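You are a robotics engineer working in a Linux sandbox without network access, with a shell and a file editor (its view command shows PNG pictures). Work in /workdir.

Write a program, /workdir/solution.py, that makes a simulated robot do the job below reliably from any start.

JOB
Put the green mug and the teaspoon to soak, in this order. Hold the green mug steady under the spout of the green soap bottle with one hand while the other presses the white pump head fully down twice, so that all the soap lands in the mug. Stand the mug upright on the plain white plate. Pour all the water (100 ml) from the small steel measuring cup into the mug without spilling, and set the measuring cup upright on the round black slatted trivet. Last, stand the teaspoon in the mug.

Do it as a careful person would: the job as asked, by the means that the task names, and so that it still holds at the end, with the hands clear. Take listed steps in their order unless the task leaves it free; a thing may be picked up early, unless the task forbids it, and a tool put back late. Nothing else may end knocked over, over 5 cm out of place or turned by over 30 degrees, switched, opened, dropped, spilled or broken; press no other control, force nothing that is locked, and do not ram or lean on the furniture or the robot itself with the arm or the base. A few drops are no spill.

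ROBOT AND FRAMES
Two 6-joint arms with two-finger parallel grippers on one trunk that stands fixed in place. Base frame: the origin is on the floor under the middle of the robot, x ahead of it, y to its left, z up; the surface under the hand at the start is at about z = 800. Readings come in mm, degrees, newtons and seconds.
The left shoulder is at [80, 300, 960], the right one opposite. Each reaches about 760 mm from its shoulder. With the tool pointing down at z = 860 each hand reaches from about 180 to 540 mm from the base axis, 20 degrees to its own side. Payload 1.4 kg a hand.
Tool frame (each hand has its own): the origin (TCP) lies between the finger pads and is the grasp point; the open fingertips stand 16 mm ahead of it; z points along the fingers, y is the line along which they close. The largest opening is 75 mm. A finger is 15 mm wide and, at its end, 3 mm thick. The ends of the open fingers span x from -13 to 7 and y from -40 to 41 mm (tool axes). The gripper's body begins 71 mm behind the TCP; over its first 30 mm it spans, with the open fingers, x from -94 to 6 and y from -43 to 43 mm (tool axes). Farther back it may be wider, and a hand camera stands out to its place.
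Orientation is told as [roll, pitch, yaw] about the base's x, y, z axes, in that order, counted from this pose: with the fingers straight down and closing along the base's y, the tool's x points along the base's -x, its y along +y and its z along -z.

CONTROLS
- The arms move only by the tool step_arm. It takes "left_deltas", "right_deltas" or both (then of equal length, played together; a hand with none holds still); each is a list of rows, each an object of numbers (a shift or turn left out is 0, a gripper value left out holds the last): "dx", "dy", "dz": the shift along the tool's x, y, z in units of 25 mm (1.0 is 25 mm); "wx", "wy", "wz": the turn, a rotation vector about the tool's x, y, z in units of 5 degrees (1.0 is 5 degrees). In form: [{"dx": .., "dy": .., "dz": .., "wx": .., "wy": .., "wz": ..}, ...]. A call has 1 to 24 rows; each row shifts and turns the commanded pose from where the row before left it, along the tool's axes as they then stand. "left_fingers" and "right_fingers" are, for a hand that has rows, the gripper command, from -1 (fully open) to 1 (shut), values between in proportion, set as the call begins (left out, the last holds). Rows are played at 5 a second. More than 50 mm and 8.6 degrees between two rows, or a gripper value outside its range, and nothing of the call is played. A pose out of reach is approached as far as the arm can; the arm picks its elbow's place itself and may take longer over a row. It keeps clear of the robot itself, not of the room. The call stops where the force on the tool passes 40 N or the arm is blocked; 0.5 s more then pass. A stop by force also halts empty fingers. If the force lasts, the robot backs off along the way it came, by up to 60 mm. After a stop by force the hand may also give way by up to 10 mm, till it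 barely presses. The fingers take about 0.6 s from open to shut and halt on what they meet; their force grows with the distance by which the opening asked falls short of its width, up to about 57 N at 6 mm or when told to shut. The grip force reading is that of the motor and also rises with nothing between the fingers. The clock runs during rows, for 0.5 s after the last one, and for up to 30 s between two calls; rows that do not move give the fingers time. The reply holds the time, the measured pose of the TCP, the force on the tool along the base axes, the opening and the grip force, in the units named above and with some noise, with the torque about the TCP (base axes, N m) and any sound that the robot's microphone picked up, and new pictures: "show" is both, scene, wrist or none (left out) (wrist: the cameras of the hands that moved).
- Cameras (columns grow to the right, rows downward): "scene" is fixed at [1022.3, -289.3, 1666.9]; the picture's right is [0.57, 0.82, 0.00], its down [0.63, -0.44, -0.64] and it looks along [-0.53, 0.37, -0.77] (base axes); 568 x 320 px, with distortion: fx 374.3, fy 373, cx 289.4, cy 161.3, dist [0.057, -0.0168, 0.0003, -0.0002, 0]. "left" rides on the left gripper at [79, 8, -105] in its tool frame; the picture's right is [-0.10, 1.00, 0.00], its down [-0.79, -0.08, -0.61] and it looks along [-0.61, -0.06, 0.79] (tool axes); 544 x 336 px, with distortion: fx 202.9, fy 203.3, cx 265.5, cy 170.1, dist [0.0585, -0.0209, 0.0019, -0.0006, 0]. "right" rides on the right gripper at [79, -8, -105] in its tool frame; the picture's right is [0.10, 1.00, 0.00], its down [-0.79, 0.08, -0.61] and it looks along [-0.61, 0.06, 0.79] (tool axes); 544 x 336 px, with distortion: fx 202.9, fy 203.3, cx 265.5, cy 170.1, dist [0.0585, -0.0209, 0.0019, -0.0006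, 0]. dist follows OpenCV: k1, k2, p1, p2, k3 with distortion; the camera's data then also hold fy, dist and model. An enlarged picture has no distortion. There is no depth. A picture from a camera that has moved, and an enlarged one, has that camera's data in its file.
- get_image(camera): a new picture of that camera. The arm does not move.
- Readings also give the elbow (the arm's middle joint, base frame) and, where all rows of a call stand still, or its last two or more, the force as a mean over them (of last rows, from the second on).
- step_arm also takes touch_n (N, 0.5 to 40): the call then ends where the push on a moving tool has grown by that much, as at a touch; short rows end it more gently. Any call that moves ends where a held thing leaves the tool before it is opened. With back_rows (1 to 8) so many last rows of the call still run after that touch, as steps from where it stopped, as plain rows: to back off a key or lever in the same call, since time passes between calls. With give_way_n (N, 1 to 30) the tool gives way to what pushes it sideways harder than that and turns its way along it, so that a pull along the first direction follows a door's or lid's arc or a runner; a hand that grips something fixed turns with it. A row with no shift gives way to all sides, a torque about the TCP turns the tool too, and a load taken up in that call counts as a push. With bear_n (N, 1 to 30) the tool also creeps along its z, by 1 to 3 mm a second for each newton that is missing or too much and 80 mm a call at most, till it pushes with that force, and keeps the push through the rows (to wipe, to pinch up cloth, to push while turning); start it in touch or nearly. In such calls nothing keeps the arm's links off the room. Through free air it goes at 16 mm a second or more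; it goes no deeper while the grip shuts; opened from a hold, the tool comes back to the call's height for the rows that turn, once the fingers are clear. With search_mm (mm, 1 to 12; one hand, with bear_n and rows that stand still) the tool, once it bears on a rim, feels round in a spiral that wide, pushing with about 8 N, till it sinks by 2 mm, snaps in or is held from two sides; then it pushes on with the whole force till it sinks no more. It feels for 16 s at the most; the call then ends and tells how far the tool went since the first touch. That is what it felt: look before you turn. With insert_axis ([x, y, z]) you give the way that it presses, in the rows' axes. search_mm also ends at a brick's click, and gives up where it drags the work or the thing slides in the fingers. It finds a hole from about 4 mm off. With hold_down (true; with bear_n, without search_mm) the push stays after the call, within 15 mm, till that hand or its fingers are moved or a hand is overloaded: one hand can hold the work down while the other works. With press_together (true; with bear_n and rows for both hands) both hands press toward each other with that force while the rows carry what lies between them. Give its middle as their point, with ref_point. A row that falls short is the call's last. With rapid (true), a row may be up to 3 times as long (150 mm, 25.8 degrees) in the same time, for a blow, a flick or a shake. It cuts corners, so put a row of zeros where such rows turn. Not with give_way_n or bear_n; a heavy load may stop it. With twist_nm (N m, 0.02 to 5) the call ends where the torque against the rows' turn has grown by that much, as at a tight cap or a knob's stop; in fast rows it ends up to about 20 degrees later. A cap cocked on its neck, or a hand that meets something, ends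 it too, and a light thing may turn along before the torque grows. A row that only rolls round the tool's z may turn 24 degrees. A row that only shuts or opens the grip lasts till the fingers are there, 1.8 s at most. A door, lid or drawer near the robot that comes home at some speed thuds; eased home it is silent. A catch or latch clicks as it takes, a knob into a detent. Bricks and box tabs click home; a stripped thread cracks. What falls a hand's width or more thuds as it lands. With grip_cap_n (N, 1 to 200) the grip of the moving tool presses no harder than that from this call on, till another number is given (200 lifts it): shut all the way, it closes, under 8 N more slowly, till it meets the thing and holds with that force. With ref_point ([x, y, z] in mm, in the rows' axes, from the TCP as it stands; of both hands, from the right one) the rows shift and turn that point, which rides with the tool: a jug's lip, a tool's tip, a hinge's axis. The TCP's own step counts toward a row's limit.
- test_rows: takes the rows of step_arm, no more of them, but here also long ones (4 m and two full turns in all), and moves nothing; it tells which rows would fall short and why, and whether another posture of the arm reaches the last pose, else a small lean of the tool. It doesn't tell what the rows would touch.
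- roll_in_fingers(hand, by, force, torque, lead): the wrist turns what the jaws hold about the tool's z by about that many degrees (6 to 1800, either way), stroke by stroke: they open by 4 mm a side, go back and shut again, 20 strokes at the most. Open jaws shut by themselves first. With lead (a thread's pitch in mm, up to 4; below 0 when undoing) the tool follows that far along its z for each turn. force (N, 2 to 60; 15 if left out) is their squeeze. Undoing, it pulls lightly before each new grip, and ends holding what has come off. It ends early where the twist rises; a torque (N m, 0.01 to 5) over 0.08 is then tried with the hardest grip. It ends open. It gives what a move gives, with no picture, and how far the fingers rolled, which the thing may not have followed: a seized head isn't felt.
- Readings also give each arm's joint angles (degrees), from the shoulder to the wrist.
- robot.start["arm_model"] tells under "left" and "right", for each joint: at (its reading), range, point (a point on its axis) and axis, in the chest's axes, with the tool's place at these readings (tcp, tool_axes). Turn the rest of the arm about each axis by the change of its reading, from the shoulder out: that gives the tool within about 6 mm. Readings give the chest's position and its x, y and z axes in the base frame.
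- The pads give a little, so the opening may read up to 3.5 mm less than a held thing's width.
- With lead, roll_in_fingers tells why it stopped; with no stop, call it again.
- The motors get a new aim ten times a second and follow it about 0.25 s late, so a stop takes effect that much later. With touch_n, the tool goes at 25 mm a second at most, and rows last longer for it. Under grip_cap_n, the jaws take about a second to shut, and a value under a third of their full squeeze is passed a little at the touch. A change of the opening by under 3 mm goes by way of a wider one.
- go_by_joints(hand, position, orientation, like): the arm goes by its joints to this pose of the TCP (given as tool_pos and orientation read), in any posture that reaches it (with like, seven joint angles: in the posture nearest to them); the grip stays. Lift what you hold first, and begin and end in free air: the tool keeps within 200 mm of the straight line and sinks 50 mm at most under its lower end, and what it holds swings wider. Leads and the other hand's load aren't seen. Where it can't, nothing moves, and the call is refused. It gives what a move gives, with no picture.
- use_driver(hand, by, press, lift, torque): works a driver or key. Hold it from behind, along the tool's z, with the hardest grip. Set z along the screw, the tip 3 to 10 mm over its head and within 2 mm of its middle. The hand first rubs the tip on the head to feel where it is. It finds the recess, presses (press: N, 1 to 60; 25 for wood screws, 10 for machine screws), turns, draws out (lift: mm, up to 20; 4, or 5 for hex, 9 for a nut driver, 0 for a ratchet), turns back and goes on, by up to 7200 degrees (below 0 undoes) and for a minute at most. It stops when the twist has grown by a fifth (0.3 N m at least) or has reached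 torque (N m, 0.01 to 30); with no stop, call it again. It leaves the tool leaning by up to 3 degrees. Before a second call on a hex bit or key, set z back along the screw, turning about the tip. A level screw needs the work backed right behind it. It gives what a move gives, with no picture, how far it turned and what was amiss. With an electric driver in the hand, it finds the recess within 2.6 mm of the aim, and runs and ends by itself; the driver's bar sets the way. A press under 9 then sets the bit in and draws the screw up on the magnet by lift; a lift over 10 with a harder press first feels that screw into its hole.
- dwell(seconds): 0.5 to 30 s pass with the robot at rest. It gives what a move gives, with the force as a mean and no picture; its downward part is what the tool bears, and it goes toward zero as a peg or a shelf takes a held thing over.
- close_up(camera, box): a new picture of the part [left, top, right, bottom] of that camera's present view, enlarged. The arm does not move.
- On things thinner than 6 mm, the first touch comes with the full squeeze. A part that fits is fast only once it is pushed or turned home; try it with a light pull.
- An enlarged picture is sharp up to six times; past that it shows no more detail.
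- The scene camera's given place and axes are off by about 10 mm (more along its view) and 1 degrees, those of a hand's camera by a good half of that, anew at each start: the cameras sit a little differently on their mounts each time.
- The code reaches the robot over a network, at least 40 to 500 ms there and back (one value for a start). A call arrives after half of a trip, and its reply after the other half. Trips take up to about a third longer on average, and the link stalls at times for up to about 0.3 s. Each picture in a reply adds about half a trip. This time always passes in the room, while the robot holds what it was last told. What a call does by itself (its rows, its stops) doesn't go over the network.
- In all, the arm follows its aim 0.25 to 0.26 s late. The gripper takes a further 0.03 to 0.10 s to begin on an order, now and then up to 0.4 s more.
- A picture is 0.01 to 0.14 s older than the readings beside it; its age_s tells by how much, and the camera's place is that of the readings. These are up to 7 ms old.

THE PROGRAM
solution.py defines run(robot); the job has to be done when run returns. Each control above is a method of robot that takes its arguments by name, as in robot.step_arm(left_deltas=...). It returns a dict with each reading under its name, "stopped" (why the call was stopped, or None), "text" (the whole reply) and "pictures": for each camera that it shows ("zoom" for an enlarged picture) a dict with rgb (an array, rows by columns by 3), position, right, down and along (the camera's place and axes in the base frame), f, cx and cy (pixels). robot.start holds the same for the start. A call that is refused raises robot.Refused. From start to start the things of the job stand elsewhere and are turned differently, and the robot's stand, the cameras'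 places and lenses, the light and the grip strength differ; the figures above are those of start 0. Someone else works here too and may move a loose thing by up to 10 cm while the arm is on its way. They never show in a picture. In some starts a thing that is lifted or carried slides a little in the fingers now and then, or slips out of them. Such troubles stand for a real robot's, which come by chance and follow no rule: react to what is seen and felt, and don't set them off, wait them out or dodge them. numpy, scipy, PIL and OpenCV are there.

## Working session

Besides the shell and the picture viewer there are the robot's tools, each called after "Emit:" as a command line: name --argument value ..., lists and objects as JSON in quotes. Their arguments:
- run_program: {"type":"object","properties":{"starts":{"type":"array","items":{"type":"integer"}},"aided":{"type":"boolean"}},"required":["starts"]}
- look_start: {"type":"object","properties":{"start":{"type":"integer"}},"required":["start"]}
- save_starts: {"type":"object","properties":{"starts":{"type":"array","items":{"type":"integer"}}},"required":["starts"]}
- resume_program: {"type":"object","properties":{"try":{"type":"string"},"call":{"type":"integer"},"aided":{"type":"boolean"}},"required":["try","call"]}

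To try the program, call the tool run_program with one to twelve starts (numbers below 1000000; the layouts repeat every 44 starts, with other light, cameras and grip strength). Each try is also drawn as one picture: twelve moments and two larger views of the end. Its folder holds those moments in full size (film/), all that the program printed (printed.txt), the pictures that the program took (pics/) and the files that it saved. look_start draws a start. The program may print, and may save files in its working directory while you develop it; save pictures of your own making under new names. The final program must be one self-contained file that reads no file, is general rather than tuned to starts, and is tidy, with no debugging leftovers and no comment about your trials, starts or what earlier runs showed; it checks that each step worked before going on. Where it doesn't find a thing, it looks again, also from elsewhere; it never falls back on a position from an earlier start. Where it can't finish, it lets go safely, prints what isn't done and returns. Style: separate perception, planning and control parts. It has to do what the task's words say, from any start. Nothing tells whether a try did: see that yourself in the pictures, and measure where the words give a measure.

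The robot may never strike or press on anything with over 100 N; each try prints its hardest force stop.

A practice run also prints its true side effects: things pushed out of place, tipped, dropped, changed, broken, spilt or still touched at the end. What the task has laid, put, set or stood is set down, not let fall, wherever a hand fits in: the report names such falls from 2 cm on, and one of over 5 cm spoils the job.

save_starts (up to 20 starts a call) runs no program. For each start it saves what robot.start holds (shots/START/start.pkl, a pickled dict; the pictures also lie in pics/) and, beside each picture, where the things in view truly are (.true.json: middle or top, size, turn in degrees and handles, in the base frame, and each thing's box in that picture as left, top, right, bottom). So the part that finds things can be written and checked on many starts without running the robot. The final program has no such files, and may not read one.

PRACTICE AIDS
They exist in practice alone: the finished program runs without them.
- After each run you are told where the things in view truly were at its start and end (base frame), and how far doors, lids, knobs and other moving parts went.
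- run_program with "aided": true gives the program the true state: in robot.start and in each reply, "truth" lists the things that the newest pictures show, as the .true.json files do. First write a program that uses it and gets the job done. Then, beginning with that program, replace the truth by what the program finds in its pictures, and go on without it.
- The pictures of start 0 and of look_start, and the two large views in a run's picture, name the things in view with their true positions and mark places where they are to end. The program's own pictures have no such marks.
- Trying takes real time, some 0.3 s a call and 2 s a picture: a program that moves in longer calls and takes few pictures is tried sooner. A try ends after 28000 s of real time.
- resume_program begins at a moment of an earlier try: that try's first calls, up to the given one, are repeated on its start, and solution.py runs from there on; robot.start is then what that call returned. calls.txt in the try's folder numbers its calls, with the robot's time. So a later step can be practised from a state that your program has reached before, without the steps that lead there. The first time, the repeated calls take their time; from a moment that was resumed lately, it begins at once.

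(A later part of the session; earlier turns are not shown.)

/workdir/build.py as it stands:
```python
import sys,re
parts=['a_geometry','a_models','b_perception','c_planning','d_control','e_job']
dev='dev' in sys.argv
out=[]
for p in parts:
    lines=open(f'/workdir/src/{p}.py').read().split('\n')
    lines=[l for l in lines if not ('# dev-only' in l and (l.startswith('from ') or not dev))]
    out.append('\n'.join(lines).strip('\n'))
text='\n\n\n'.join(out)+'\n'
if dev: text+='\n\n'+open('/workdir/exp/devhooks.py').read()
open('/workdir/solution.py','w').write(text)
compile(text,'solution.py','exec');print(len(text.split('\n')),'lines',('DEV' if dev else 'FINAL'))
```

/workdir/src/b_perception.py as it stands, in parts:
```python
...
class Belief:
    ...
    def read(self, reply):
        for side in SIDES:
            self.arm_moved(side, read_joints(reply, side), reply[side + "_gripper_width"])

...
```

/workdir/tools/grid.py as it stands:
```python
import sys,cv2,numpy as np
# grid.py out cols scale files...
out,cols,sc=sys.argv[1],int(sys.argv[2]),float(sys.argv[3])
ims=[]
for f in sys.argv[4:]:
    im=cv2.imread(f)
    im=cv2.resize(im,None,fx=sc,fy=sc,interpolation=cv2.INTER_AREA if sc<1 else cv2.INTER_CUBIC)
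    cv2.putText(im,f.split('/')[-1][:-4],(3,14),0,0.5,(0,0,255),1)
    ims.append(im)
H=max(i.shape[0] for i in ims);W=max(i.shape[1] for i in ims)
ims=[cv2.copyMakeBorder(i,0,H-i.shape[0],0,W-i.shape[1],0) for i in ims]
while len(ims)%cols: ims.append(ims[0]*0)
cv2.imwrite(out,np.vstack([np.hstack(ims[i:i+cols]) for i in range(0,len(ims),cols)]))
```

Emit:
run_program --starts '[204,211,200,203]' --aided true

```text
start 204: the program ran to its end; ended at 804 s after 858 calls; force stops 0; side effects: none; picture: runs/050_start204/film.png
truly, at the start (base frame, mm): mug middle [572.0, -85.0, 847.0], turned -107.0 degrees; soap pump middle [756.0, 49.0, 965.0], slid to -0.0 (shut 0.0, open 13.0); side plate middle [761.0, -218.0, 810.0], turned 28.0 degrees; measuring cup middle [450.0, 130.0, 826.0], turned 38.0 degrees; trivet middle [776.0, 262.0, 809.0], turned -42.0 degrees; teaspoon middle [624.0, 187.0, 807.0], turned -53.0 degrees; measuring jug middle [658.0, 445.0, 872.0], turned 95.0 degrees; soap bottle middle [764.0, 57.0, 866.0], turned 45.0 degrees
truly, at the end (base frame, mm): mug middle [745.0, -218.0, 854.0], turned -180.0 degrees; soap pump middle [756.0, 48.0, 965.0], slid to -0.0 (shut 0.0, open 13.0); side plate middle [761.0, -218.0, 810.0], turned 28.0 degrees; measuring cup middle [741.0, 273.0, 844.0], turned 165.0 degrees; trivet middle [776.0, 262.0, 809.0], turned -42.0 degrees; teaspoon middle [775.0, -237.0, 877.0], turned 142.0 degrees
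truly, parts that move: soap pump slides from 0 (shut) to 13 (open) mm: -0 at the start, -0 to 3 on the way, -0 at the end
soap in the mug: test: put down on the spot
water in the mug: test: mug lost
measuring cup on the trivet: the cup slid in the fingers
All steps done.

start 211: the program ran to its end; ended at 1141 s after 930 calls; force stops 0; side effects: none; picture: runs/050_start211/film.png
truly, at the start (base frame, mm): mug middle [580.0, -216.0, 847.0], turned -132.0 degrees; soap pump middle [756.0, -93.0, 965.0], slid to -0.0 (shut 0.0, open 13.0); side plate middle [785.0, -382.0, 810.0], turned -23.0 degrees; measuring cup middle [403.0, -39.0, 826.0], turned 176.0 degrees; trivet middle [815.0, 138.0, 809.0], turned 59.0 degrees; teaspoon middle [531.0, 77.0, 807.0], turned 39.0 degrees; measuring jug middle [658.0, 304.0, 872.0], turned 95.0 degrees; soap bottle middle [764.0, -85.0, 866.0], turned 45.0 degrees
truly, at the end (base frame, mm): mug middle [771.0, -383.0, 854.0], turned 180.0 degrees; soap pump middle [756.0, -93.0, 965.0], slid to -0.0 (shut 0.0, open 13.0); side plate middle [785.0, -382.0, 810.0], turned -23.0 degrees; measuring cup middle [738.0, 148.0, 844.0], turned -179.0 degrees; trivet middle [815.0, 138.0, 809.0], turned 59.0 degrees; teaspoon middle [810.0, -374.0, 877.0], turned -155.0 degrees
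truly, parts that move: soap pump slides from 0 (shut) to 13 (open) mm: -0 at the start, -0 to 3 on the way, -0 at the end; thermometer button slides from 0 (shut) to 2 (open) mm: -0 at the start, -0 to -0 on the way, -0 at the end
soap in the mug: the mug slid in the fingers
soap in the mug: test: put down on the spot
water in the mug: test: mug lost
All steps done.

start 200: the program ran to its end; ended at 693 s after 633 calls; force stops 0; side effects: none; picture: runs/050_start200/film.png
truly, at the start (base frame, mm): mug middle [410.0, -23.0, 847.0], turned 172.0 degrees; soap pump middle [519.0, -50.0, 965.0], slid to -0.0 (shut 0.0, open 13.0); side plate middle [388.0, -214.0, 810.0], turned 176.0 degrees; measuring cup middle [409.0, 89.0, 826.0], turned -175.0 degrees; trivet middle [726.0, 64.0, 809.0], turned -18.0 degrees; teaspoon middle [511.0, 301.0, 807.0], turned -132.0 degrees; kitchen roll middle [320.0, -500.0, 915.0], turned 90.0 degrees; soap bottle middle [530.0, -50.0, 866.0], turned 0.0 degrees; plastic cup middle [723.0, -274.0, 841.0], turned 65.0 degrees; measuring jug middle [730.0, 300.0, 872.0], turned 50.0 degrees; small tray middle [717.0, -224.0, 810.0], turned 90.0 degrees; frying pan middle [686.0, -466.0, 840.0], turned 109.0 degrees
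truly, at the end (base frame, mm): mug middle [374.0, -208.0, 854.0], turned 150.0 degrees; soap pump middle [519.0, -50.0, 965.0], slid to -0.0 (shut 0.0, open 13.0); side plate middle [388.0, -214.0, 810.0], turned 176.0 degrees; measuring cup middle [693.0, 85.0, 844.0], turned 150.0 degrees; trivet middle [726.0, 64.0, 809.0], turned -18.0 degrees; teaspoon middle [387.0, -240.0, 878.0], turned 90.0 degrees; kitchen roll middle [320.0, -500.0, 915.0], turned 90.0 degrees
truly, parts that move: soap pump slides from 0 (shut) to 13 (open) mm: -0 at the start, -0 to 2.5 on the way, -0 at the end; thermometer button slides from 0 (shut) to 2 (open) mm: -0 at the start, -0 to -0 on the way, -0 at the end
soap in the mug: test: put down on the spot
water in the mug: test: mug lost
All steps done.

start 203: the program ran to its end; ended at 962 s after 732 calls; force stops 0; side effects: none; picture: runs/050_start203/film.png
truly, at the start (base frame, mm): mug middle [591.0, -179.0, 847.0], turned -147.0 degrees; soap pump middle [756.0, -22.0, 965.0], slid to -0.0 (shut 0.0, open 13.0); side plate middle [779.0, -288.0, 810.0], turned -72.0 degrees; measuring cup middle [446.0, 45.0, 826.0], turned -148.0 degrees; trivet middle [771.0, 177.0, 809.0], turned 135.0 degrees; teaspoon middle [566.0, 192.0, 807.0], turned -157.0 degrees; measuring jug middle [658.0, 375.0, 872.0], turned 95.0 degrees
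truly, at the end (base frame, mm): mug middle [762.0, -290.0, 854.0], turned 179.0 degrees; soap pump middle [756.0, -22.0, 965.0], slid to -0.0 (shut 0.0, open 13.0); side plate middle [779.0, -288.0, 810.0], turned -72.0 degrees; measuring cup middle [733.0, 165.0, 844.0], turned -165.0 degrees; trivet middle [771.0, 177.0, 809.0], turned 135.0 degrees; teaspoon middle [806.0, -292.0, 879.0], turned 175.0 degrees
truly, parts that move: soap pump slides from 0 (shut) to 13 (open) mm: -0 at the start, -0 to 2.8 on the way, -0 at the end
soap in the mug: test: put down on the spot
water in the mug: test: mug lost
teaspoon in the mug: the spoon has been moved
teaspoon in the mug: the spoon needs another way
All steps done.
```

```bash
cd /workdir; python3 build.py final; python3 tools/unused.py; grep -c -i -E "truth|dev-only|_once|pickle" solution.py
```

```text
2408 lines FINAL
0
```

Emit:
run_program --starts '[212,213,214,215,216,217,218,219,220,221,222,223]'

```text
start 212: the program ran to its end; ended at 1347 s after 1069 calls; force stops 0; side effects: none; picture: runs/051_start212/film.png
truly, at the start (base frame, mm): mug middle [459.0, 131.0, 847.0], turned -79.0 degrees; soap pump middle [569.0, 100.0, 965.0], slid to -0.0 (shut 0.0, open 13.0); side plate middle [382.0, -112.0, 810.0], turned -113.0 degrees; measuring cup middle [415.0, 328.0, 826.0], turned -142.0 degrees; trivet middle [785.0, 222.0, 809.0], turned -180.0 degrees; teaspoon middle [594.0, 399.0, 807.0], turned 173.0 degrees; kitchen roll middle [370.0, -350.0, 915.0], turned 90.0 degrees; soap bottle middle [580.0, 100.0, 866.0], turned 0.0 degrees; plastic cup middle [773.0, -124.0, 841.0], turned 65.0 degrees; measuring jug middle [780.0, 450.0, 872.0], turned 50.0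 degrees; frying pan middle [736.0, -316.0, 840.0], turned 109.0 degrees; small tray middle [767.0, -74.0, 810.0], turned 90.0 degrees
truly, at the end (base frame, mm): mug middle [367.0, -124.0, 854.0], turned -136.0 degrees; soap pump middle [569.0, 100.0, 965.0], slid to -0.0 (shut 0.0, open 13.0); side plate middle [382.0, -112.0, 810.0], turned -114.0 degrees; measuring cup middle [722.0, 222.0, 844.0], turned -180.0 degrees; trivet middle [785.0, 222.0, 809.0], turned 180.0 degrees; teaspoon middle [393.0, -28.0, 854.0], turned 86.0 degrees; kitchen roll middle [370.0, -350.0, 915.0], turned 90.0 degrees; skimmer middle [400.0, -650.0, 809.0], turned 90.0 degrees
truly, parts that move: soap pump slides from 0 (shut) to 13 (open) mm: -0 at the start, -0 to 3.1 on the way, -0 at the end; thermometer button slides from 0 (shut) to 2 (open) mm: -0 at the start, -0 to -0 on the way, -0 at the end
teaspoon in the mug: the left arm was stopped: stopped in row 1 (left hand): the held thing left the tool; the commanded pose is now the measured one
teaspoon in the mug: the spoon is gone from its place
teaspoon in the mug: no hand gets at the spoon
Giving up: the spoon was not found
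Not done: teaspoon in the mug

start 213: the program ran to its end; ended at 442 s after 344 calls; force stops 0; side effects: stored mug tipped; picture: runs/051_start213/film.png
truly, at the start (base frame, mm): mug middle [351.0, -151.0, 847.0], turned 41.0 degrees; soap pump middle [519.0, -150.0, 965.0], slid to -0.0 (shut 0.0, open 13.0); side plate middle [342.0, -389.0, 810.0], turned -71.0 degrees; measuring cup middle [295.0, 146.0, 826.0], turned 173.0 degrees; trivet middle [739.0, -37.0, 809.0], turned -172.0 degrees; teaspoon middle [552.0, 72.0, 807.0], turned 139.0 degrees; soap bottle middle [530.0, -150.0, 866.0], turned 0.0 degrees; kitchen roll middle [320.0, -600.0, 915.0], turned 90.0 degrees; small tray middle [717.0, -324.0, 810.0], turned 90.0 degrees; plastic cup middle [723.0, -374.0, 841.0], turned 65.0 degrees; measuring jug middle [730.0, 200.0, 872.0], turned 50.0 degrees
truly, at the end (base frame, mm): mug middle [424.0, -101.0, 831.0], turned 101.0 degrees; soap pump middle [519.0, -150.0, 965.0], slid to -0.0 (shut 0.0, open 13.0); side plate middle [342.0, -389.0, 810.0], turned -71.0 degrees; measuring cup middle [295.0, 146.0, 826.0], turned 173.0 degrees; trivet middle [739.0, -37.0, 809.0], turned -172.0 degrees; teaspoon middle [552.0, 72.0, 807.0], turned 139.0 degrees; kitchen roll middle [320.0, -600.0, 915.0], turned 90.0 degrees
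truly, parts that move: soap pump slides from 0 (shut) to 13 (open) mm: -0 at the start, -0 to -0 on the way, -0 at the end; thermometer button slides from 0 (shut) to 2 (open) mm: -0 at the start, -0 to -0 on the way, -0 at the end; lamp head turns from -30 (shut) to 50 (open) degrees: -0.4 at the start, -0.4 to -0.4 on the way, -0.4 at the end
soap in the mug: the right arm was stopped: stopped in row 10 (right hand): the held thing left the tool; the commanded pose is now the measured one
Giving up: the mug was not found
Not done: soap in the mug, mug on the plate, water in the mug, measuring cup on the trivet, teaspoon in the mug

start 214: the program ran to its end; ended at 523 s after 433 calls; force stops 0; side effects: none; picture: runs/051_start214/film.png
truly, at the start (base frame, mm): mug middle [422.0, 130.0, 847.0], turned 179.0 degrees; soap pump middle [569.0, 100.0, 965.0], slid to -0.0 (shut 0.0, open 13.0); side plate middle [421.0, -93.0, 810.0], turned 177.0 degrees; measuring cup middle [416.0, 269.0, 826.0], turned 160.0 degrees; trivet middle [767.0, 200.0, 809.0], turned 110.0 degrees; teaspoon middle [591.0, 308.0, 807.0], turned -86.0 degrees; kitchen roll middle [370.0, -350.0, 915.0], turned 90.0 degrees; soap bottle middle [580.0, 100.0, 866.0], turned 0.0 degrees; plastic cup middle [773.0, -124.0, 841.0], turned 65.0 degrees; measuring jug middle [780.0, 450.0, 872.0], turned 50.0 degrees; frying pan middle [736.0, -316.0, 840.0], turned 109.0 degrees; small tray middle [767.0, -74.0, 810.0], turned 90.0 degrees
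truly, at the end (base frame, mm): mug middle [407.0, -86.0, 854.0], turned 149.0 degrees; soap pump middle [569.0, 100.0, 965.0], slid to -0.0 (shut 0.0, open 13.0); side plate middle [421.0, -93.0, 810.0], turned 177.0 degrees; measuring cup middle [732.0, 198.0, 844.0], turned 177.0 degrees; trivet middle [767.0, 200.0, 809.0], turned 110.0 degrees; teaspoon middle [446.0, -94.0, 878.0], turned 171.0 degrees; kitchen roll middle [370.0, -350.0, 915.0], turned 90.0 degrees; skimmer middle [400.0, -650.0, 809.0], turned 90.0 degrees
truly, parts that move: soap pump slides from 0 (shut) to 13 (open) mm: -0 at the start, -0 to 2.9 on the way, -0 at the end
All steps done.

start 215: the program ran to its end; ended at 658 s after 599 calls; force stops 0; side effects: none; picture: runs/051_start215/film.png
truly, at the start (base frame, mm): mug middle [285.0, -175.0, 847.0], turned 141.0 degrees; soap pump middle [469.0, -200.0, 965.0], slid to -0.0 (shut 0.0, open 13.0); side plate middle [329.0, -464.0, 810.0], turned -96.0 degrees; measuring cup middle [403.0, -10.0, 826.0], turned -2.0 degrees; trivet middle [671.0, -125.0, 809.0], turned 1.0 degrees; teaspoon middle [480.0, 180.0, 807.0], turned 89.0 degrees; soap bottle middle [480.0, -200.0, 866.0], turned 0.0 degrees; small tray middle [667.0, -374.0, 810.0], turned 90.0 degrees; plastic cup middle [673.0, -424.0, 841.0], turned 65.0 degrees; measuring jug middle [680.0, 150.0, 872.0], turned 50.0 degrees; kitchen roll middle [270.0, -650.0, 915.0], turned 90.0 degrees; probe thermometer middle [830.0, -390.0, 813.0], turned 86.0 degrees
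truly, at the end (base frame, mm): mug middle [338.0, -452.0, 854.0], turned 72.0 degrees; soap pump middle [469.0, -200.0, 965.0], slid to -0.0 (shut 0.0, open 13.0); side plate middle [329.0, -464.0, 810.0], turned -96.0 degrees; measuring cup middle [632.0, -115.0, 844.0], turned 165.0 degrees; trivet middle [671.0, -125.0, 809.0], turned 1.0 degrees; teaspoon middle [343.0, -453.0, 875.0], turned -79.0 degrees; kitchen roll middle [272.0, -663.0, 915.0], turned 91.0 degrees; soap bottle middle [480.0, -200.0, 866.0], turned 0.0 degrees
truly, parts that move: soap pump slides from 0 (shut) to 13 (open) mm: -0 at the start, -0 to 2.6 on the way, -0 at the end; thermometer button slides from 0 (shut) to 2 (open) mm: -0 at the start, -0 to -0 on the way, -0 at the end
soap in the mug: the mug slid in the fingers
soap in the mug: the mug slid in the fingers
All steps done.

start 216: the program ran to its end; ended at 675 s after 498 calls; force stops 0; side effects: none; picture: runs/051_start216/film.png
truly, at the start (base frame, mm): mug middle [415.0, -179.0, 847.0], turned -29.0 degrees; soap pump middle [569.0, -200.0, 965.0], slid to -0.0 (shut 0.0, open 13.0); side plate middle [372.0, -430.0, 810.0], turned -90.0 degrees; measuring cup middle [376.0, -20.0, 826.0], turned -88.0 degrees; trivet middle [751.0, -93.0, 809.0], turned 15.0 degrees; teaspoon middle [610.0, 165.0, 807.0], turned 59.0 degrees; soap bottle middle [580.0, -200.0, 866.0], turned 0.0 degrees; kitchen roll middle [370.0, -650.0, 915.0], turned 90.0 degrees; small tray middle [767.0, -374.0, 810.0], turned 90.0 degrees; plastic cup middle [773.0, -424.0, 841.0], turned 65.0 degrees; measuring jug middle [780.0, 150.0, 872.0], turned 50.0 degrees
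truly, at the end (base frame, mm): mug middle [398.0, -425.0, 854.0], turned 15.0 degrees; soap pump middle [569.0, -201.0, 965.0], slid to -0.0 (shut 0.0, open 13.0); side plate middle [372.0, -430.0, 810.0], turned -90.0 degrees; measuring cup middle [693.0, -83.0, 844.0], turned -179.0 degrees; trivet middle [751.0, -93.0, 809.0], turned 15.0 degrees; teaspoon middle [391.0, -447.0, 876.0], turned 132.0 degrees; kitchen roll middle [370.0, -650.0, 915.0], turned 90.0 degrees
truly, parts that move: soap pump slides from 0 (shut) to 13 (open) mm: -0 at the start, -0 to 2.6 on the way, -0 at the end; thermometer button slides from 0 (shut) to 2 (open) mm: -0 at the start, -0 to -0 on the way, -0 at the end
All steps done.

start 217: the program ran to its end; ended at 526 s after 488 calls; force stops 0; side effects: none; picture: runs/051_start217/film.png
truly, at the start (base frame, mm): mug middle [422.0, -132.0, 847.0], turned -1.0 degrees; soap pump middle [519.0, -250.0, 965.0], slid to -0.0 (shut 0.0, open 13.0); side plate middle [378.0, -440.0, 810.0], turned 179.0 degrees; measuring cup middle [329.0, 42.0, 826.0], turned 164.0 degrees; trivet middle [724.0, -172.0, 809.0], turned 92.0 degrees; teaspoon middle [549.0, 89.0, 807.0], turned -125.0 degrees; soap bottle middle [530.0, -250.0, 866.0], turned 0.0 degrees; small tray middle [717.0, -424.0, 810.0], turned 90.0 degrees; plastic cup middle [723.0, -474.0, 841.0], turned 65.0 degrees; measuring jug middle [730.0, 100.0, 872.0], turned 50.0 degrees; kitchen roll middle [320.0, -700.0, 915.0], turned 90.0 degrees
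truly, at the end (base frame, mm): mug middle [404.0, -441.0, 854.0], turned 11.0 degrees; soap pump middle [519.0, -251.0, 965.0], slid to -0.0 (shut 0.0, open 13.0); side plate middle [378.0, -440.0, 810.0], turned 179.0 degrees; measuring cup middle [642.0, -180.0, 844.0], turned 179.0 degrees; trivet middle [724.0, -172.0, 809.0], turned 92.0 degrees; teaspoon middle [408.0, -439.0, 878.0], turned -171.0 degrees; kitchen roll middle [320.0, -700.0, 915.0], turned 90.0 degrees
truly, parts that move: soap pump slides from 0 (shut) to 13 (open) mm: -0 at the start, -0 to 3.9 on the way, -0 at the end; thermometer button slides from 0 (shut) to 2 (open) mm: -0 at the start, -0 to -0 on the way, -0 at the end
All steps done.

start 218: the program ran to its end; ended at 677 s after 661 calls; force stops 0; side effects: none; picture: runs/051_start218/film.png
truly, at the start (base frame, mm): mug middle [634.0, -109.0, 847.0], turned 50.0 degrees; soap pump middle [756.0, -22.0, 965.0], slid to -0.0 (shut 0.0, open 13.0); side plate middle [783.0, -306.0, 810.0], turned -39.0 degrees; measuring cup middle [599.0, 17.0, 826.0], turned -139.0 degrees; trivet middle [771.0, 177.0, 809.0], turned 135.0 degrees; teaspoon middle [472.0, 223.0, 807.0], turned 128.0 degrees; measuring jug middle [658.0, 375.0, 872.0], turned 95.0 degrees
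truly, at the end (base frame, mm): mug middle [770.0, -306.0, 854.0], turned -179.0 degrees; soap pump middle [757.0, -22.0, 965.0], slid to -0.0 (shut 0.0, open 13.0); side plate middle [783.0, -306.0, 810.0], turned -39.0 degrees; measuring cup middle [735.0, 193.0, 844.0], turned 164.0 degrees; trivet middle [771.0, 177.0, 809.0], turned 135.0 degrees; teaspoon middle [798.0, -283.0, 880.0], turned -113.0 degrees
truly, parts that move: soap pump slides from 0 (shut) to 13 (open) mm: -0 at the start, -0 to 3.2 on the way, -0 at the end
measuring cup on the trivet: the cup slid in the fingers
All steps done.

start 219: the program ran to its end; ended at 801 s after 681 calls; force stops 1, the hardest at 40 N; side effects: none; picture: runs/051_start219/film.png
truly, at the start (base frame, mm): mug middle [372.0, 100.0, 847.0], turned 177.0 degrees; soap pump middle [519.0, 50.0, 965.0], slid to -0.0 (shut 0.0, open 13.0); side plate middle [347.0, -183.0, 810.0], turned 27.0 degrees; measuring cup middle [390.0, 405.0, 826.0], turned 86.0 degrees; trivet middle [721.0, 150.0, 809.0], turned 23.0 degrees; teaspoon middle [550.0, 412.0, 807.0], turned 138.0 degrees; kitchen roll middle [320.0, -400.0, 915.0], turned 90.0 degrees; soap bottle middle [530.0, 50.0, 866.0], turned 0.0 degrees; frying pan middle [686.0, -366.0, 840.0], turned 109.0 degrees; measuring jug middle [730.0, 400.0, 872.0], turned 50.0 degrees; plastic cup middle [723.0, -174.0, 841.0], turned 65.0 degrees; small tray middle [717.0, -124.0, 810.0], turned 90.0 degrees; skimmer middle [350.0, -700.0, 809.0], turned 90.0 degrees; tongs middle [485.0, -705.0, 815.0], turned 90.0 degrees
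truly, at the end (base frame, mm): mug middle [340.0, -181.0, 854.0], turned 178.0 degrees; soap pump middle [519.0, 50.0, 965.0], slid to -0.0 (shut 0.0, open 13.0); side plate middle [347.0, -183.0, 810.0], turned 27.0 degrees; measuring cup middle [682.0, 163.0, 844.0], turned 165.0 degrees; trivet middle [721.0, 150.0, 809.0], turned 23.0 degrees; teaspoon middle [356.0, -203.0, 877.0], turned 92.0 degrees; kitchen roll middle [320.0, -400.0, 915.0], turned 90.0 degrees; skimmer middle [350.0, -700.0, 809.0], turned 90.0 degrees
truly, parts that move: soap pump slides from 0 (shut) to 13 (open) mm: -0 at the start, -0 to 4 on the way, -0 at the end; thermometer button slides from 0 (shut) to 2 (open) mm: -0 at the start, -0 to -0 on the way, -0 at the end
water in the mug: the cup slid in the fingers
water in the mug: the left arm was stopped: stopped in row 8 (left hand): the held thing left the tool; the commanded pose is now the measured one
teaspoon in the mug: the left arm was stopped: stopped in row 2 (left hand): the force on the tool passed its limit at 40 N (the readings are from after the stop); the commanded pose is now the measured one
All steps done.
In doubt: the cup fell with the water in it, so some may have been spilt

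start 220: the program ran to its end; ended at 542 s after 536 calls; force stops 0; side effects: none; picture: runs/051_start220/film.png
truly, at the start (base frame, mm): mug middle [494.0, 59.0, 847.0], turned 109.0 degrees; soap pump middle [619.0, 50.0, 965.0], slid to -0.0 (shut 0.0, open 13.0); side plate middle [461.0, -190.0, 810.0], turned 28.0 degrees; measuring cup middle [497.0, 198.0, 826.0], turned 165.0 degrees; trivet middle [770.0, 180.0, 809.0], turned 90.0 degrees; teaspoon middle [632.0, 191.0, 807.0], turned -105.0 degrees; kitchen roll middle [420.0, -400.0, 915.0], turned 90.0 degrees; frying pan middle [786.0, -366.0, 840.0], turned 109.0 degrees; plastic cup middle [823.0, -174.0, 841.0], turned 65.0 degrees; soap bottle middle [630.0, 50.0, 866.0], turned 0.0 degrees; small tray middle [817.0, -124.0, 810.0], turned 90.0 degrees; skimmer middle [450.0, -700.0, 809.0], turned 90.0 degrees; tongs middle [585.0, -705.0, 815.0], turned 90.0 degrees; measuring jug middle [830.0, 400.0, 872.0], turned 50.0 degrees
truly, at the end (base frame, mm): mug middle [460.0, -174.0, 854.0], turned 90.0 degrees; soap pump middle [619.0, 50.0, 965.0], slid to -0.0 (shut 0.0, open 13.0); side plate middle [461.0, -190.0, 810.0], turned 29.0 degrees; measuring cup middle [703.0, 154.0, 844.0], turned -179.0 degrees; trivet middle [770.0, 180.0, 809.0], turned 90.0 degrees; teaspoon middle [476.0, -207.0, 877.0], turned 135.0 degrees; kitchen roll middle [420.0, -400.0, 915.0], turned 90.0 degrees
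truly, parts that move: soap pump slides from 0 (shut) to 13 (open) mm: -0 at the start, -0 to 2.5 on the way, -0 at the end; thermometer button slides from 0 (shut) to 2 (open) mm: -0 at the start, -0 to -0 on the way, -0 at the end
soap in the mug: the mug has been moved
All steps done.

start 221: the program ran to its end; ended at 368 s after 327 calls; force stops 0; side effects: measuring cup is still touched; picture: runs/051_start221/film.png
truly, at the start (base frame, mm): mug middle [313.0, -251.0, 847.0], turned 129.0 degrees; soap pump middle [519.0, -250.0, 965.0], slid to -0.0 (shut 0.0, open 13.0); side plate middle [329.0, -475.0, 810.0], turned 24.0 degrees; measuring cup middle [304.0, 42.0, 826.0], turned 138.0 degrees; trivet middle [727.0, -155.0, 809.0], turned 93.0 degrees; teaspoon middle [576.0, 59.0, 807.0], turned -68.0 degrees; soap bottle middle [530.0, -250.0, 866.0], turned 0.0 degrees; small tray middle [717.0, -424.0, 810.0], turned 90.0 degrees; plastic cup middle [723.0, -474.0, 841.0], turned 65.0 degrees; measuring jug middle [730.0, 100.0, 872.0], turned 50.0 degrees; kitchen roll middle [320.0, -700.0, 915.0], turned 90.0 degrees
truly, at the end (base frame, mm): mug middle [329.0, -463.0, 854.0], turned 90.0 degrees; soap pump middle [519.0, -250.0, 965.0], slid to -0.0 (shut 0.0, open 13.0); side plate middle [329.0, -475.0, 810.0], turned 24.0 degrees; measuring cup middle [633.0, -165.0, 903.0], turned -179.0 degrees; trivet middle [727.0, -155.0, 809.0], turned 93.0 degrees; teaspoon middle [576.0, 59.0, 807.0], turned -68.0 degrees; soap bottle middle [530.0, -250.0, 866.0], turned 0.0 degrees; measuring jug middle [730.0, 100.0, 872.0], turned 50.0 degrees; small tray middle [717.0, -424.0, 810.0], turned 90.0 degrees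; plastic cup middle [723.0, -474.0, 841.0], turned 65.0 degrees; thermometer button middle [886.0, -358.0, 820.0], slid to -0.0 (shut 0.0, open 2.0); probe thermometer middle [880.0, -440.0, 813.0], turned 86.0 degrees; spatula middle [897.0, -462.0, 809.0], turned 85.0 degrees
truly, parts that move: soap pump slides from 0 (shut) to 13 (open) mm: -0 at the start, -0 to 3.2 on the way, -0 at the end; thermometer button slides from 0 (shut) to 2 (open) mm: -0 at the start, -0 to -0 on the way, -0 at the end
measuring cup on the trivet: the cup needs another way
measuring cup on the trivet: there is no place for the cup
measuring cup on the trivet: there is no place for the cup
measuring cup on the trivet: there is no place for the cup
measuring cup on the trivet: there is no place for the cup
measuring cup on the trivet: there is no place for the cup
measuring cup on the trivet: there is no place for the cup
measuring cup on the trivet: there is no place for the cup
measuring cup on the trivet: there is no place for the cup
Giving up: there is no place for the cup
clearing the right hand: there is no place for the cup
Not done: measuring cup on the trivet, teaspoon in the mug

start 222: the program ran to its end; ended at 756 s after 708 calls; force stops 0; side effects: none; picture: runs/051_start222/film.png
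truly, at the start (base frame, mm): mug middle [635.0, -73.0, 847.0], turned -35.0 degrees; soap pump middle [756.0, 49.0, 965.0], slid to -0.0 (shut 0.0, open 13.0); side plate middle [767.0, -198.0, 810.0], turned 135.0 degrees; measuring cup middle [500.0, 139.0, 826.0], turned 144.0 degrees; trivet middle [771.0, 247.0, 809.0], turned 135.0 degrees; teaspoon middle [535.0, 295.0, 807.0], turned 141.0 degrees; measuring jug middle [658.0, 445.0, 872.0], turned 95.0 degrees; soap bottle middle [764.0, 57.0, 866.0], turned 45.0 degrees
truly, at the end (base frame, mm): mug middle [752.0, -198.0, 854.0], turned 180.0 degrees; soap pump middle [756.0, 49.0, 965.0], slid to -0.0 (shut 0.0, open 13.0); side plate middle [767.0, -198.0, 810.0], turned 135.0 degrees; measuring cup middle [731.0, 235.0, 844.0], turned -164.0 degrees; trivet middle [771.0, 247.0, 809.0], turned 135.0 degrees; teaspoon middle [790.0, -211.0, 879.0], turned 123.0 degrees
truly, parts that move: soap pump slides from 0 (shut) to 13 (open) mm: -0 at the start, -0 to 1.4 on the way, -0 at the end
All steps done.

start 223: the program ran to its end; ended at 494 s after 459 calls; force stops 0; side effects: none; picture: runs/051_start223/film.png
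truly, at the start (base frame, mm): mug middle [415.0, 80.0, 847.0], turned 176.0 degrees; soap pump middle [569.0, 0.0, 965.0], slid to -0.0 (shut 0.0, open 13.0); side plate middle [405.0, -227.0, 810.0], turned 114.0 degrees; measuring cup middle [478.0, 280.0, 826.0], turned 94.0 degrees; trivet middle [754.0, 113.0, 809.0], turned -75.0 degrees; teaspoon middle [617.0, 338.0, 807.0], turned 61.0 degrees; kitchen roll middle [370.0, -450.0, 915.0], turned 90.0 degrees; soap bottle middle [580.0, 0.0, 866.0], turned 0.0 degrees; measuring jug middle [780.0, 350.0, 872.0], turned 50.0 degrees; plastic cup middle [773.0, -224.0, 841.0], turned 65.0 degrees; small tray middle [767.0, -174.0, 810.0], turned 90.0 degrees; frying pan middle [736.0, -416.0, 840.0], turned 109.0 degrees
truly, at the end (base frame, mm): mug middle [392.0, -218.0, 854.0], turned 150.0 degrees; soap pump middle [569.0, 0.0, 965.0], slid to -0.0 (shut 0.0, open 13.0); side plate middle [405.0, -227.0, 810.0], turned 114.0 degrees; measuring cup middle [717.0, 126.0, 844.0], turned 165.0 degrees; trivet middle [754.0, 113.0, 809.0], turned -75.0 degrees; teaspoon middle [407.0, -251.0, 878.0], turned 96.0 degrees; kitchen roll middle [370.0, -450.0, 915.0], turned 90.0 degrees
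truly, parts that move: soap pump slides from 0 (shut) to 13 (open) mm: -0 at the start, -0 to 2.1 on the way, -0 at the end; thermometer button slides from 0 (shut) to 2 (open) mm: -0 at the start, -0 to -0 on the way, -0 at the end
All steps done.
```

```bash
cd /workdir; P=runs/051_start221/pics; python3 tools/grid.py view/g221.png 3 0.8 $(ls $P/*.png | tail -6); grep -v test_rows runs/051_start213/calls.txt | awk '{print $1,$2,$4}' | sed -n '60,125p' | tr '\n' ';'; ls runs/051_start213/pics/*.png | xargs -n1 basename | sed -n '36,75p' | tr '\n' ' '
```

```text
75 102.0 dwell;76 102.1 get_image;78 108.3 step_arm;79 108.5 close_up;80 108.7 close_up;81 108.9 close_up;82 109.1 close_up;83 109.3 close_up;84 109.5 close_up;85 109.7 close_up;86 109.9 close_up;87 110.1 close_up;88 120.5 step_arm;90 124.7 step_arm;91 125.8 dwell;92 126.0 get_image;93 126.6 close_up;95 129.2 step_arm;96 130.3 dwell;97 130.4 get_image;98 130.8 close_up;100 132.9 step_arm;102 134.2 step_arm;103 135.3 dwell;104 135.4 get_image;105 135.8 close_up;107 138.5 step_arm;108 139.7 dwell;109 139.8 get_image;110 140.2 close_up;112 142.1 step_arm;114 143.3 step_arm;115 145.4 step_arm;117 147.6 step_arm;119 150.4 step_arm;120 151.5 dwell;121 151.6 get_image;122 152.1 close_up;124 154.6 step_arm;125 155.7 dwell;126 155.9 get_image;127 156.3 close_up;129 158.8 step_arm;131 161.8 step_arm;132 163.8 step_arm;134 166.2 step_arm;136 169.8 step_arm;138 173.4 step_arm;139 173.5 close_up;140 173.7 close_up;141 173.9 close_up;142 174.1 close_up;143 174.3 close_up;144 174.6 close_up;145 174.8 close_up;146 174.9 close_up;147 175.2 close_up;149 180.4 step_arm;150 181.5 dwell;151 181.6 get_image;153 186.1 step_arm;155 188.9 step_arm;157 191.3 step_arm;158 192.4 dwell;159 192.5 get_image;161 196.7 step_arm;083_zoom.png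 084_zoom.png 089_left.png 093_zoom.png 094_zoom.png 095_zoom.png 096_zoom.png 097_zoom.png 098_zoom.png 099_zoom.png 100_zoom.png 101_zoom.png 107_right.png 108_zoom.png 113_right.png 114_zoom.png 121_right.png 122_zoom.png 126_right.png 127_zoom.png 140_right.png 141_zoom.png 145_right.png 146_zoom.png 160_zoom.png 161_zoom.png 162_zoom.png 163_zoom.png 164_zoom.png 165_zoom.png 166_zoom.png 167_zoom.png 168_zoom.png 173_right.png 182_right.png 188_right.png 195_right.png 199_zoom.png 200_zoom.png 201_zoom.png 
```

View /workdir/view/g221.png

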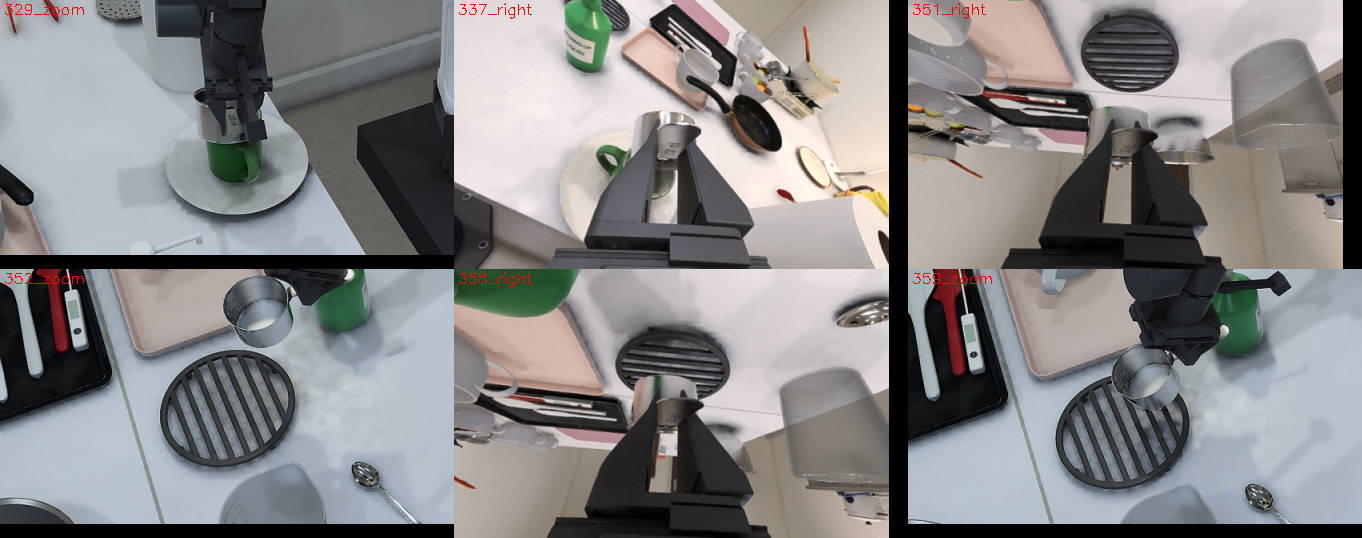

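View /workdir/runs/051_start212/film.png

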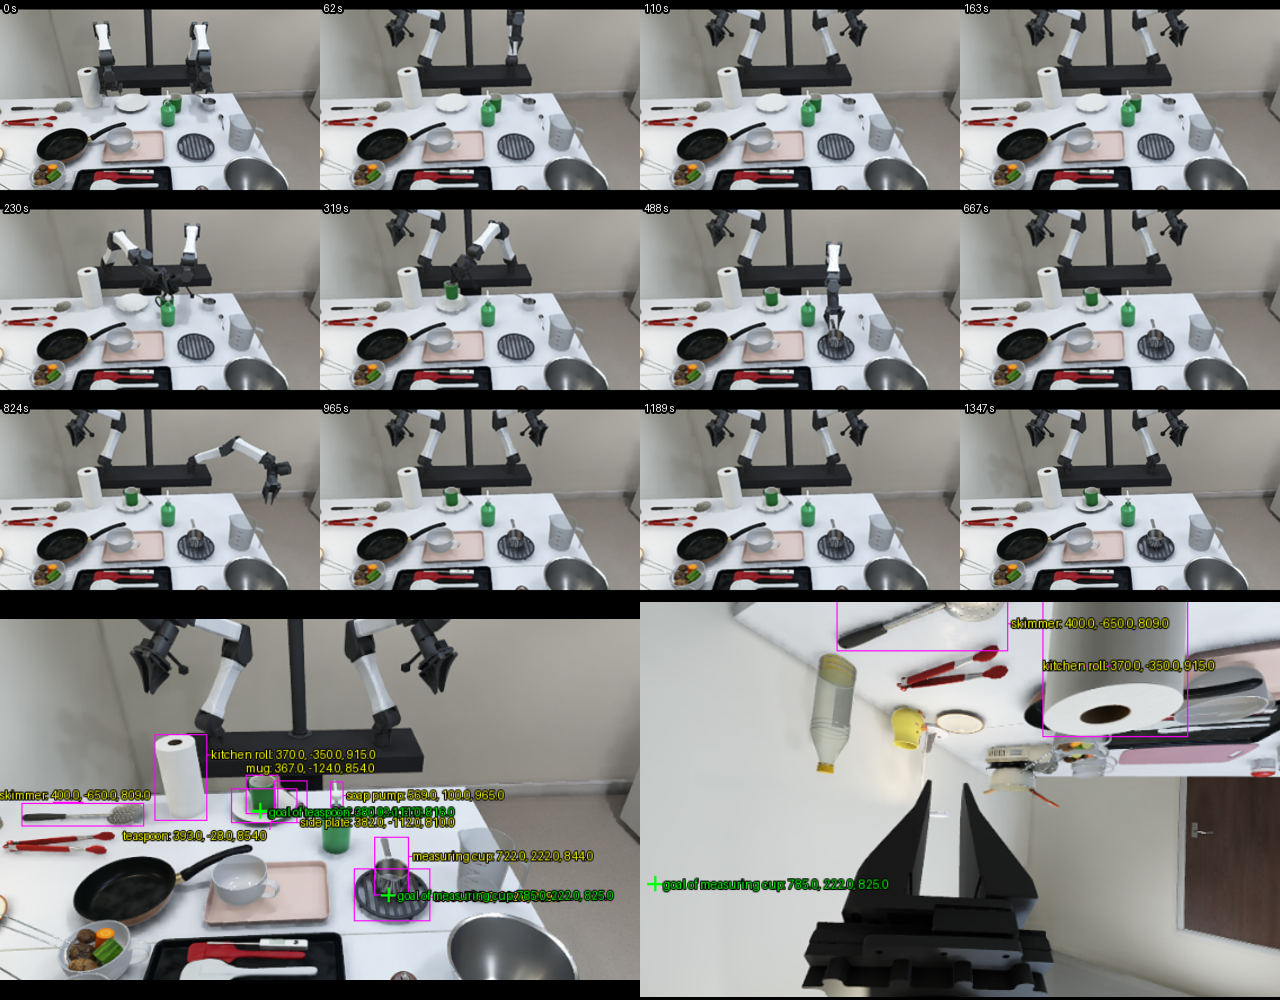

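```bash
cd /workdir; P=runs/051_start213/pics; python3 tools/grid.py view/g213.png 3 0.8 $P/126_right.png $P/140_right.png $P/141_zoom.png $P/145_right.png $P/146_zoom.png $P/173_right.png; python3 - <<'E'
import glob,re,collections
import numpy as np
N=collections.Counter();ev=[]
for f in sorted(glob.glob('runs/0*/log.txt')):
    if not re.search(r'runs/0(3[3-9]|41|49|50)_',f): continue
    pick=None;mx=0
    L=open(f).read().split('\n')
    def close():
        if pick: N[pick[0],'wall' if pick[0]=='mug' and pick[1]>5 else '', 'n']+=1; N[pick[0],'wall' if pick[0]=='mug' and pick[1]>5 else '', 'sag>10']+=mx>10
    for i,l in enumerate(L):
        m=re.search(r'PICK (\w+) (\w+) (\d+)',l)
        if m: close();pick=(m.group(1),int(m.group(3)),float(l[:7]));mx=0
        if pick and pick[0]=='mug':
            m=re.search(r'check .*\| mug err\S.*? tilt (\d+)/(\d+)',l)
            if m: mx=max(mx,int(m.group(2)))
        if 'step' in l and 'left the tool' in l and pick:
            z=re.search(r'\[ *\S+ +\S+ +(\S+) *\] w',l).group(1)
            nxt=next((re.sub(r' +',' ',x[7:])[:70] for x in L[i:i+60] if re.search(r'find \w+ %s True'%pick[0],x)),'not found')
            ev.append((pick[0],pick[1],f[5:-8],'z',z,re.search(r'step \w (\d+)',l).group(1),re.search(r'row \d+',l).group(0),nxt))
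    close()
for e in sorted(ev): print(*e)
print(sorted(N.items()))
E
```

```text
cup 3 037_start108 z 885. 14 row 2  find scene cup True 0.84/1.0 err[1 4 0] y0 tilt 0/0
cup 4 036_start99 z 1004.5 14 row 12  find right cup True 0.55/0.9 err[ 508 -344 37] y-86 tilt 0/114
cup 4 038_start117 z 891.7 8 row 8  find scene cup True 0.76/1.0 err[5 1 0] y0 tilt 0/0
cup 4 038_start120 z 896.3 8 row 8  find scene cup True 0.84/1.0 err[4 3 0] y0 tilt 0/0
cup 5 034_start79 z 993.2 21 row 13  find scene cup True 0.73/1.0 err[0 2 0] y0 tilt 0/0
cup 5 038_start115 z 915.3 10 row 10  find scene cup True 0.89/1.0 err[-5 -1 0] y0 tilt 0/0
cup 5 041_start123 z 912.9 9 row 9  find scene cup True 0.78/1.0 err[0 3 0] y0 tilt 0/0
cup 6 037_start34 z 904.8 12 row 12  find scene cup True 0.77/1.0 err[19 20 0] y0 tilt 0/0
cup 9 049_start204 z 889.2 8 row 8  find scene cup True 0.75/1.0 err[2 3 0] y0 tilt 0/0
mug 0 038_start63 z 930. 8 row 8  find scene mug True 0.95/0.7 err[2 3 1] y0 tilt 0/0
mug 0 041_start137 z 930.2 9 row 9  find scene mug True 0.85/1.0 err[1 1 0] y0 tilt 0/0
mug 1 034_start71 z 966.2 15 row 8  find left mug True 0.63/0.6 err[203 220 816] y-5 tilt 0/89
mug 2 034_start32 z 1043.4 7 row 1 not found
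mug 2 039_start123 z 1045.9 12 row 12  find left mug True 0.51/0.4 err[-36 402 16] y93 tilt 0/89
mug 29 035_start41 z 955.5 10 row 10  find scene mug True 0.85/0.9 err[ 8 -2 1] y0 tilt 0/0
spoon 0 035_start43 z 971.2 23 row 12  find scene spoon True 0.61/0.9 err[2 3 0] y-3 tilt 9/171
spoon 8 033_start4 z 862.3 8 row 8  find scene spoon True 0.84/1.0 err[5 0 0] y1 tilt 0/13
spoon 8 033_start4 z 863.5 8 row 8  find scene spoon True 0.83/1.0 err[0 2 0] y-1 tilt 0/18
spoon 8 036_start102 z 861.6 8 row 8  find scene spoon True 0.82/1.0 err[ 1 -1 0] y0 tilt 0/13
spoon 8 037_start34 z 863.4 8 row 8  find scene spoon True 0.85/1.0 err[-3 -1 0] y-1 tilt 0/18
spoon 8 038_start115 z 865.2 15 row 1  find scene spoon True 0.70/1.0 err[-2 0 0] y0 tilt 0/13
spoon 8 039_start115 z 863.6 8 row 8  find scene spoon True 0.76/1.0 err[-4 -1 0] y0 tilt 0/13
spoon 8 039_start125 z 866.6 8 row 8  find scene spoon True 0.76/0.9 err[3 2 0] y0 tilt 0/0
spoon 8 041_start135 z 861.4 8 row 8  find right spoon True 0.83/0.6 err[1 0 0] y2 tilt 0/0
spoon 8 041_start135 z 954.2 18 row 12  find scene spoon True 0.73/1.0 err[2 1 0] y3 tilt 0/13
spoon 15 036_start97 z 927.7 16 row 10  find scene spoon True 0.67/1.0 err[2 1 0] y0 tilt 0/0
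spoon 22 035_start40 z 860.7 17 row 10  find scene spoon True 0.80/1.0 err[ 6 -1 0] y0 tilt 0/13
[(('cup', '', 'n'), 176), (('cup', '', 'sag>10'), 0), (('mug', '', 'n'), 110), (('mug', '', 'sag>10'), 24), (('mug', 'wall', 'n'), 46), (('mug', 'wall', 'sag>10'), 1), (('spoon', '', 'n'), 180), (('spoon', '', 'sag>10'), 0)]
```

View /workdir/view/g213.png

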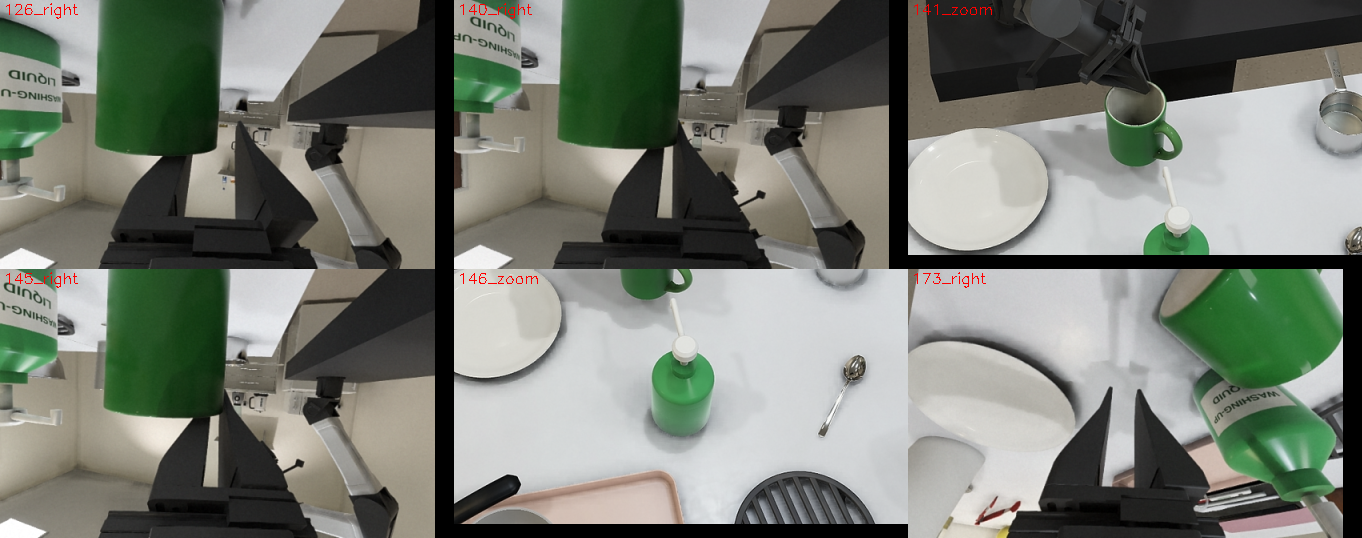

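```bash
cd /workdir; cp solution.py exp/final_051.py; python3 build.py dev
```

```text
2512 lines DEV
```

Emit:
run_program --starts '[221,215]' --aided true

```text
start 221: the program ran to its end; ended at 574 s after 525 calls; force stops 0; side effects: none; picture: runs/052_start221/film.png
truly, at the start (base frame, mm): mug middle [313.0, -251.0, 847.0], turned 129.0 degrees; soap pump middle [519.0, -250.0, 965.0], slid to -0.0 (shut 0.0, open 13.0); side plate middle [329.0, -475.0, 810.0], turned 24.0 degrees; measuring cup middle [304.0, 42.0, 826.0], turned 138.0 degrees; trivet middle [727.0, -155.0, 809.0], turned 93.0 degrees; teaspoon middle [576.0, 59.0, 807.0], turned -68.0 degrees; soap bottle middle [530.0, -250.0, 866.0], turned 0.0 degrees; small tray middle [717.0, -424.0, 810.0], turned 90.0 degrees; plastic cup middle [723.0, -474.0, 841.0], turned 65.0 degrees; measuring jug middle [730.0, 100.0, 872.0], turned 50.0 degrees; kitchen roll middle [320.0, -700.0, 915.0], turned 90.0 degrees
truly, at the end (base frame, mm): mug middle [326.0, -474.0, 854.0], turned 89.0 degrees; soap pump middle [519.0, -250.0, 965.0], slid to -0.0 (shut 0.0, open 13.0); side plate middle [329.0, -475.0, 810.0], turned 24.0 degrees; measuring cup middle [644.0, -163.0, 844.0], turned -180.0 degrees; trivet middle [727.0, -155.0, 809.0], turned 93.0 degrees; teaspoon middle [349.0, -488.0, 878.0], turned 179.0 degrees; kitchen roll middle [320.0, -700.0, 915.0], turned 90.0 degrees; soap bottle middle [530.0, -250.0, 866.0], turned 0.0 degrees
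truly, parts that move: soap pump slides from 0 (shut) to 13 (open) mm: -0 at the start, -0 to 3.2 on the way, -0 at the end; thermometer button slides from 0 (shut) to 2 (open) mm: -0 at the start, -0 to -0 on the way, -0 at the end
All steps done.

start 215: the program ran to its end; ended at 645 s after 555 calls; force stops 0; side effects: none; picture: runs/052_start215/film.png
truly, at the start (base frame, mm): mug middle [285.0, -175.0, 847.0], turned 141.0 degrees; soap pump middle [469.0, -200.0, 965.0], slid to -0.0 (shut 0.0, open 13.0); side plate middle [329.0, -464.0, 810.0], turned -96.0 degrees; measuring cup middle [403.0, -10.0, 826.0], turned -2.0 degrees; trivet middle [671.0, -125.0, 809.0], turned 1.0 degrees; teaspoon middle [480.0, 180.0, 807.0], turned 89.0 degrees; soap bottle middle [480.0, -200.0, 866.0], turned 0.0 degrees; small tray middle [667.0, -374.0, 810.0], turned 90.0 degrees; plastic cup middle [673.0, -424.0, 841.0], turned 65.0 degrees; measuring jug middle [680.0, 150.0, 872.0], turned 50.0 degrees; kitchen roll middle [270.0, -650.0, 915.0], turned 90.0 degrees; probe thermometer middle [830.0, -390.0, 813.0], turned 86.0 degrees
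truly, at the end (base frame, mm): mug middle [335.0, -446.0, 854.0], turned 72.0 degrees; soap pump middle [469.0, -200.0, 965.0], slid to -0.0 (shut 0.0, open 13.0); side plate middle [329.0, -464.0, 810.0], turned -96.0 degrees; measuring cup middle [629.0, -115.0, 844.0], turned 165.0 degrees; trivet middle [671.0, -125.0, 809.0], turned 1.0 degrees; teaspoon middle [328.0, -486.0, 877.0], turned 83.0 degrees; kitchen roll middle [270.0, -650.0, 915.0], turned 90.0 degrees; soap bottle middle [480.0, -200.0, 866.0], turned 0.0 degrees
truly, parts that move: soap pump slides from 0 (shut) to 13 (open) mm: -0 at the start, -0 to 2.7 on the way, -0 at the end; thermometer button slides from 0 (shut) to 2 (open) mm: -0 at the start, -0 to -0 on the way, -0 at the end
soap in the mug: the mug slid in the fingers
soap in the mug: the mug slid in the fingers
All steps done.
```

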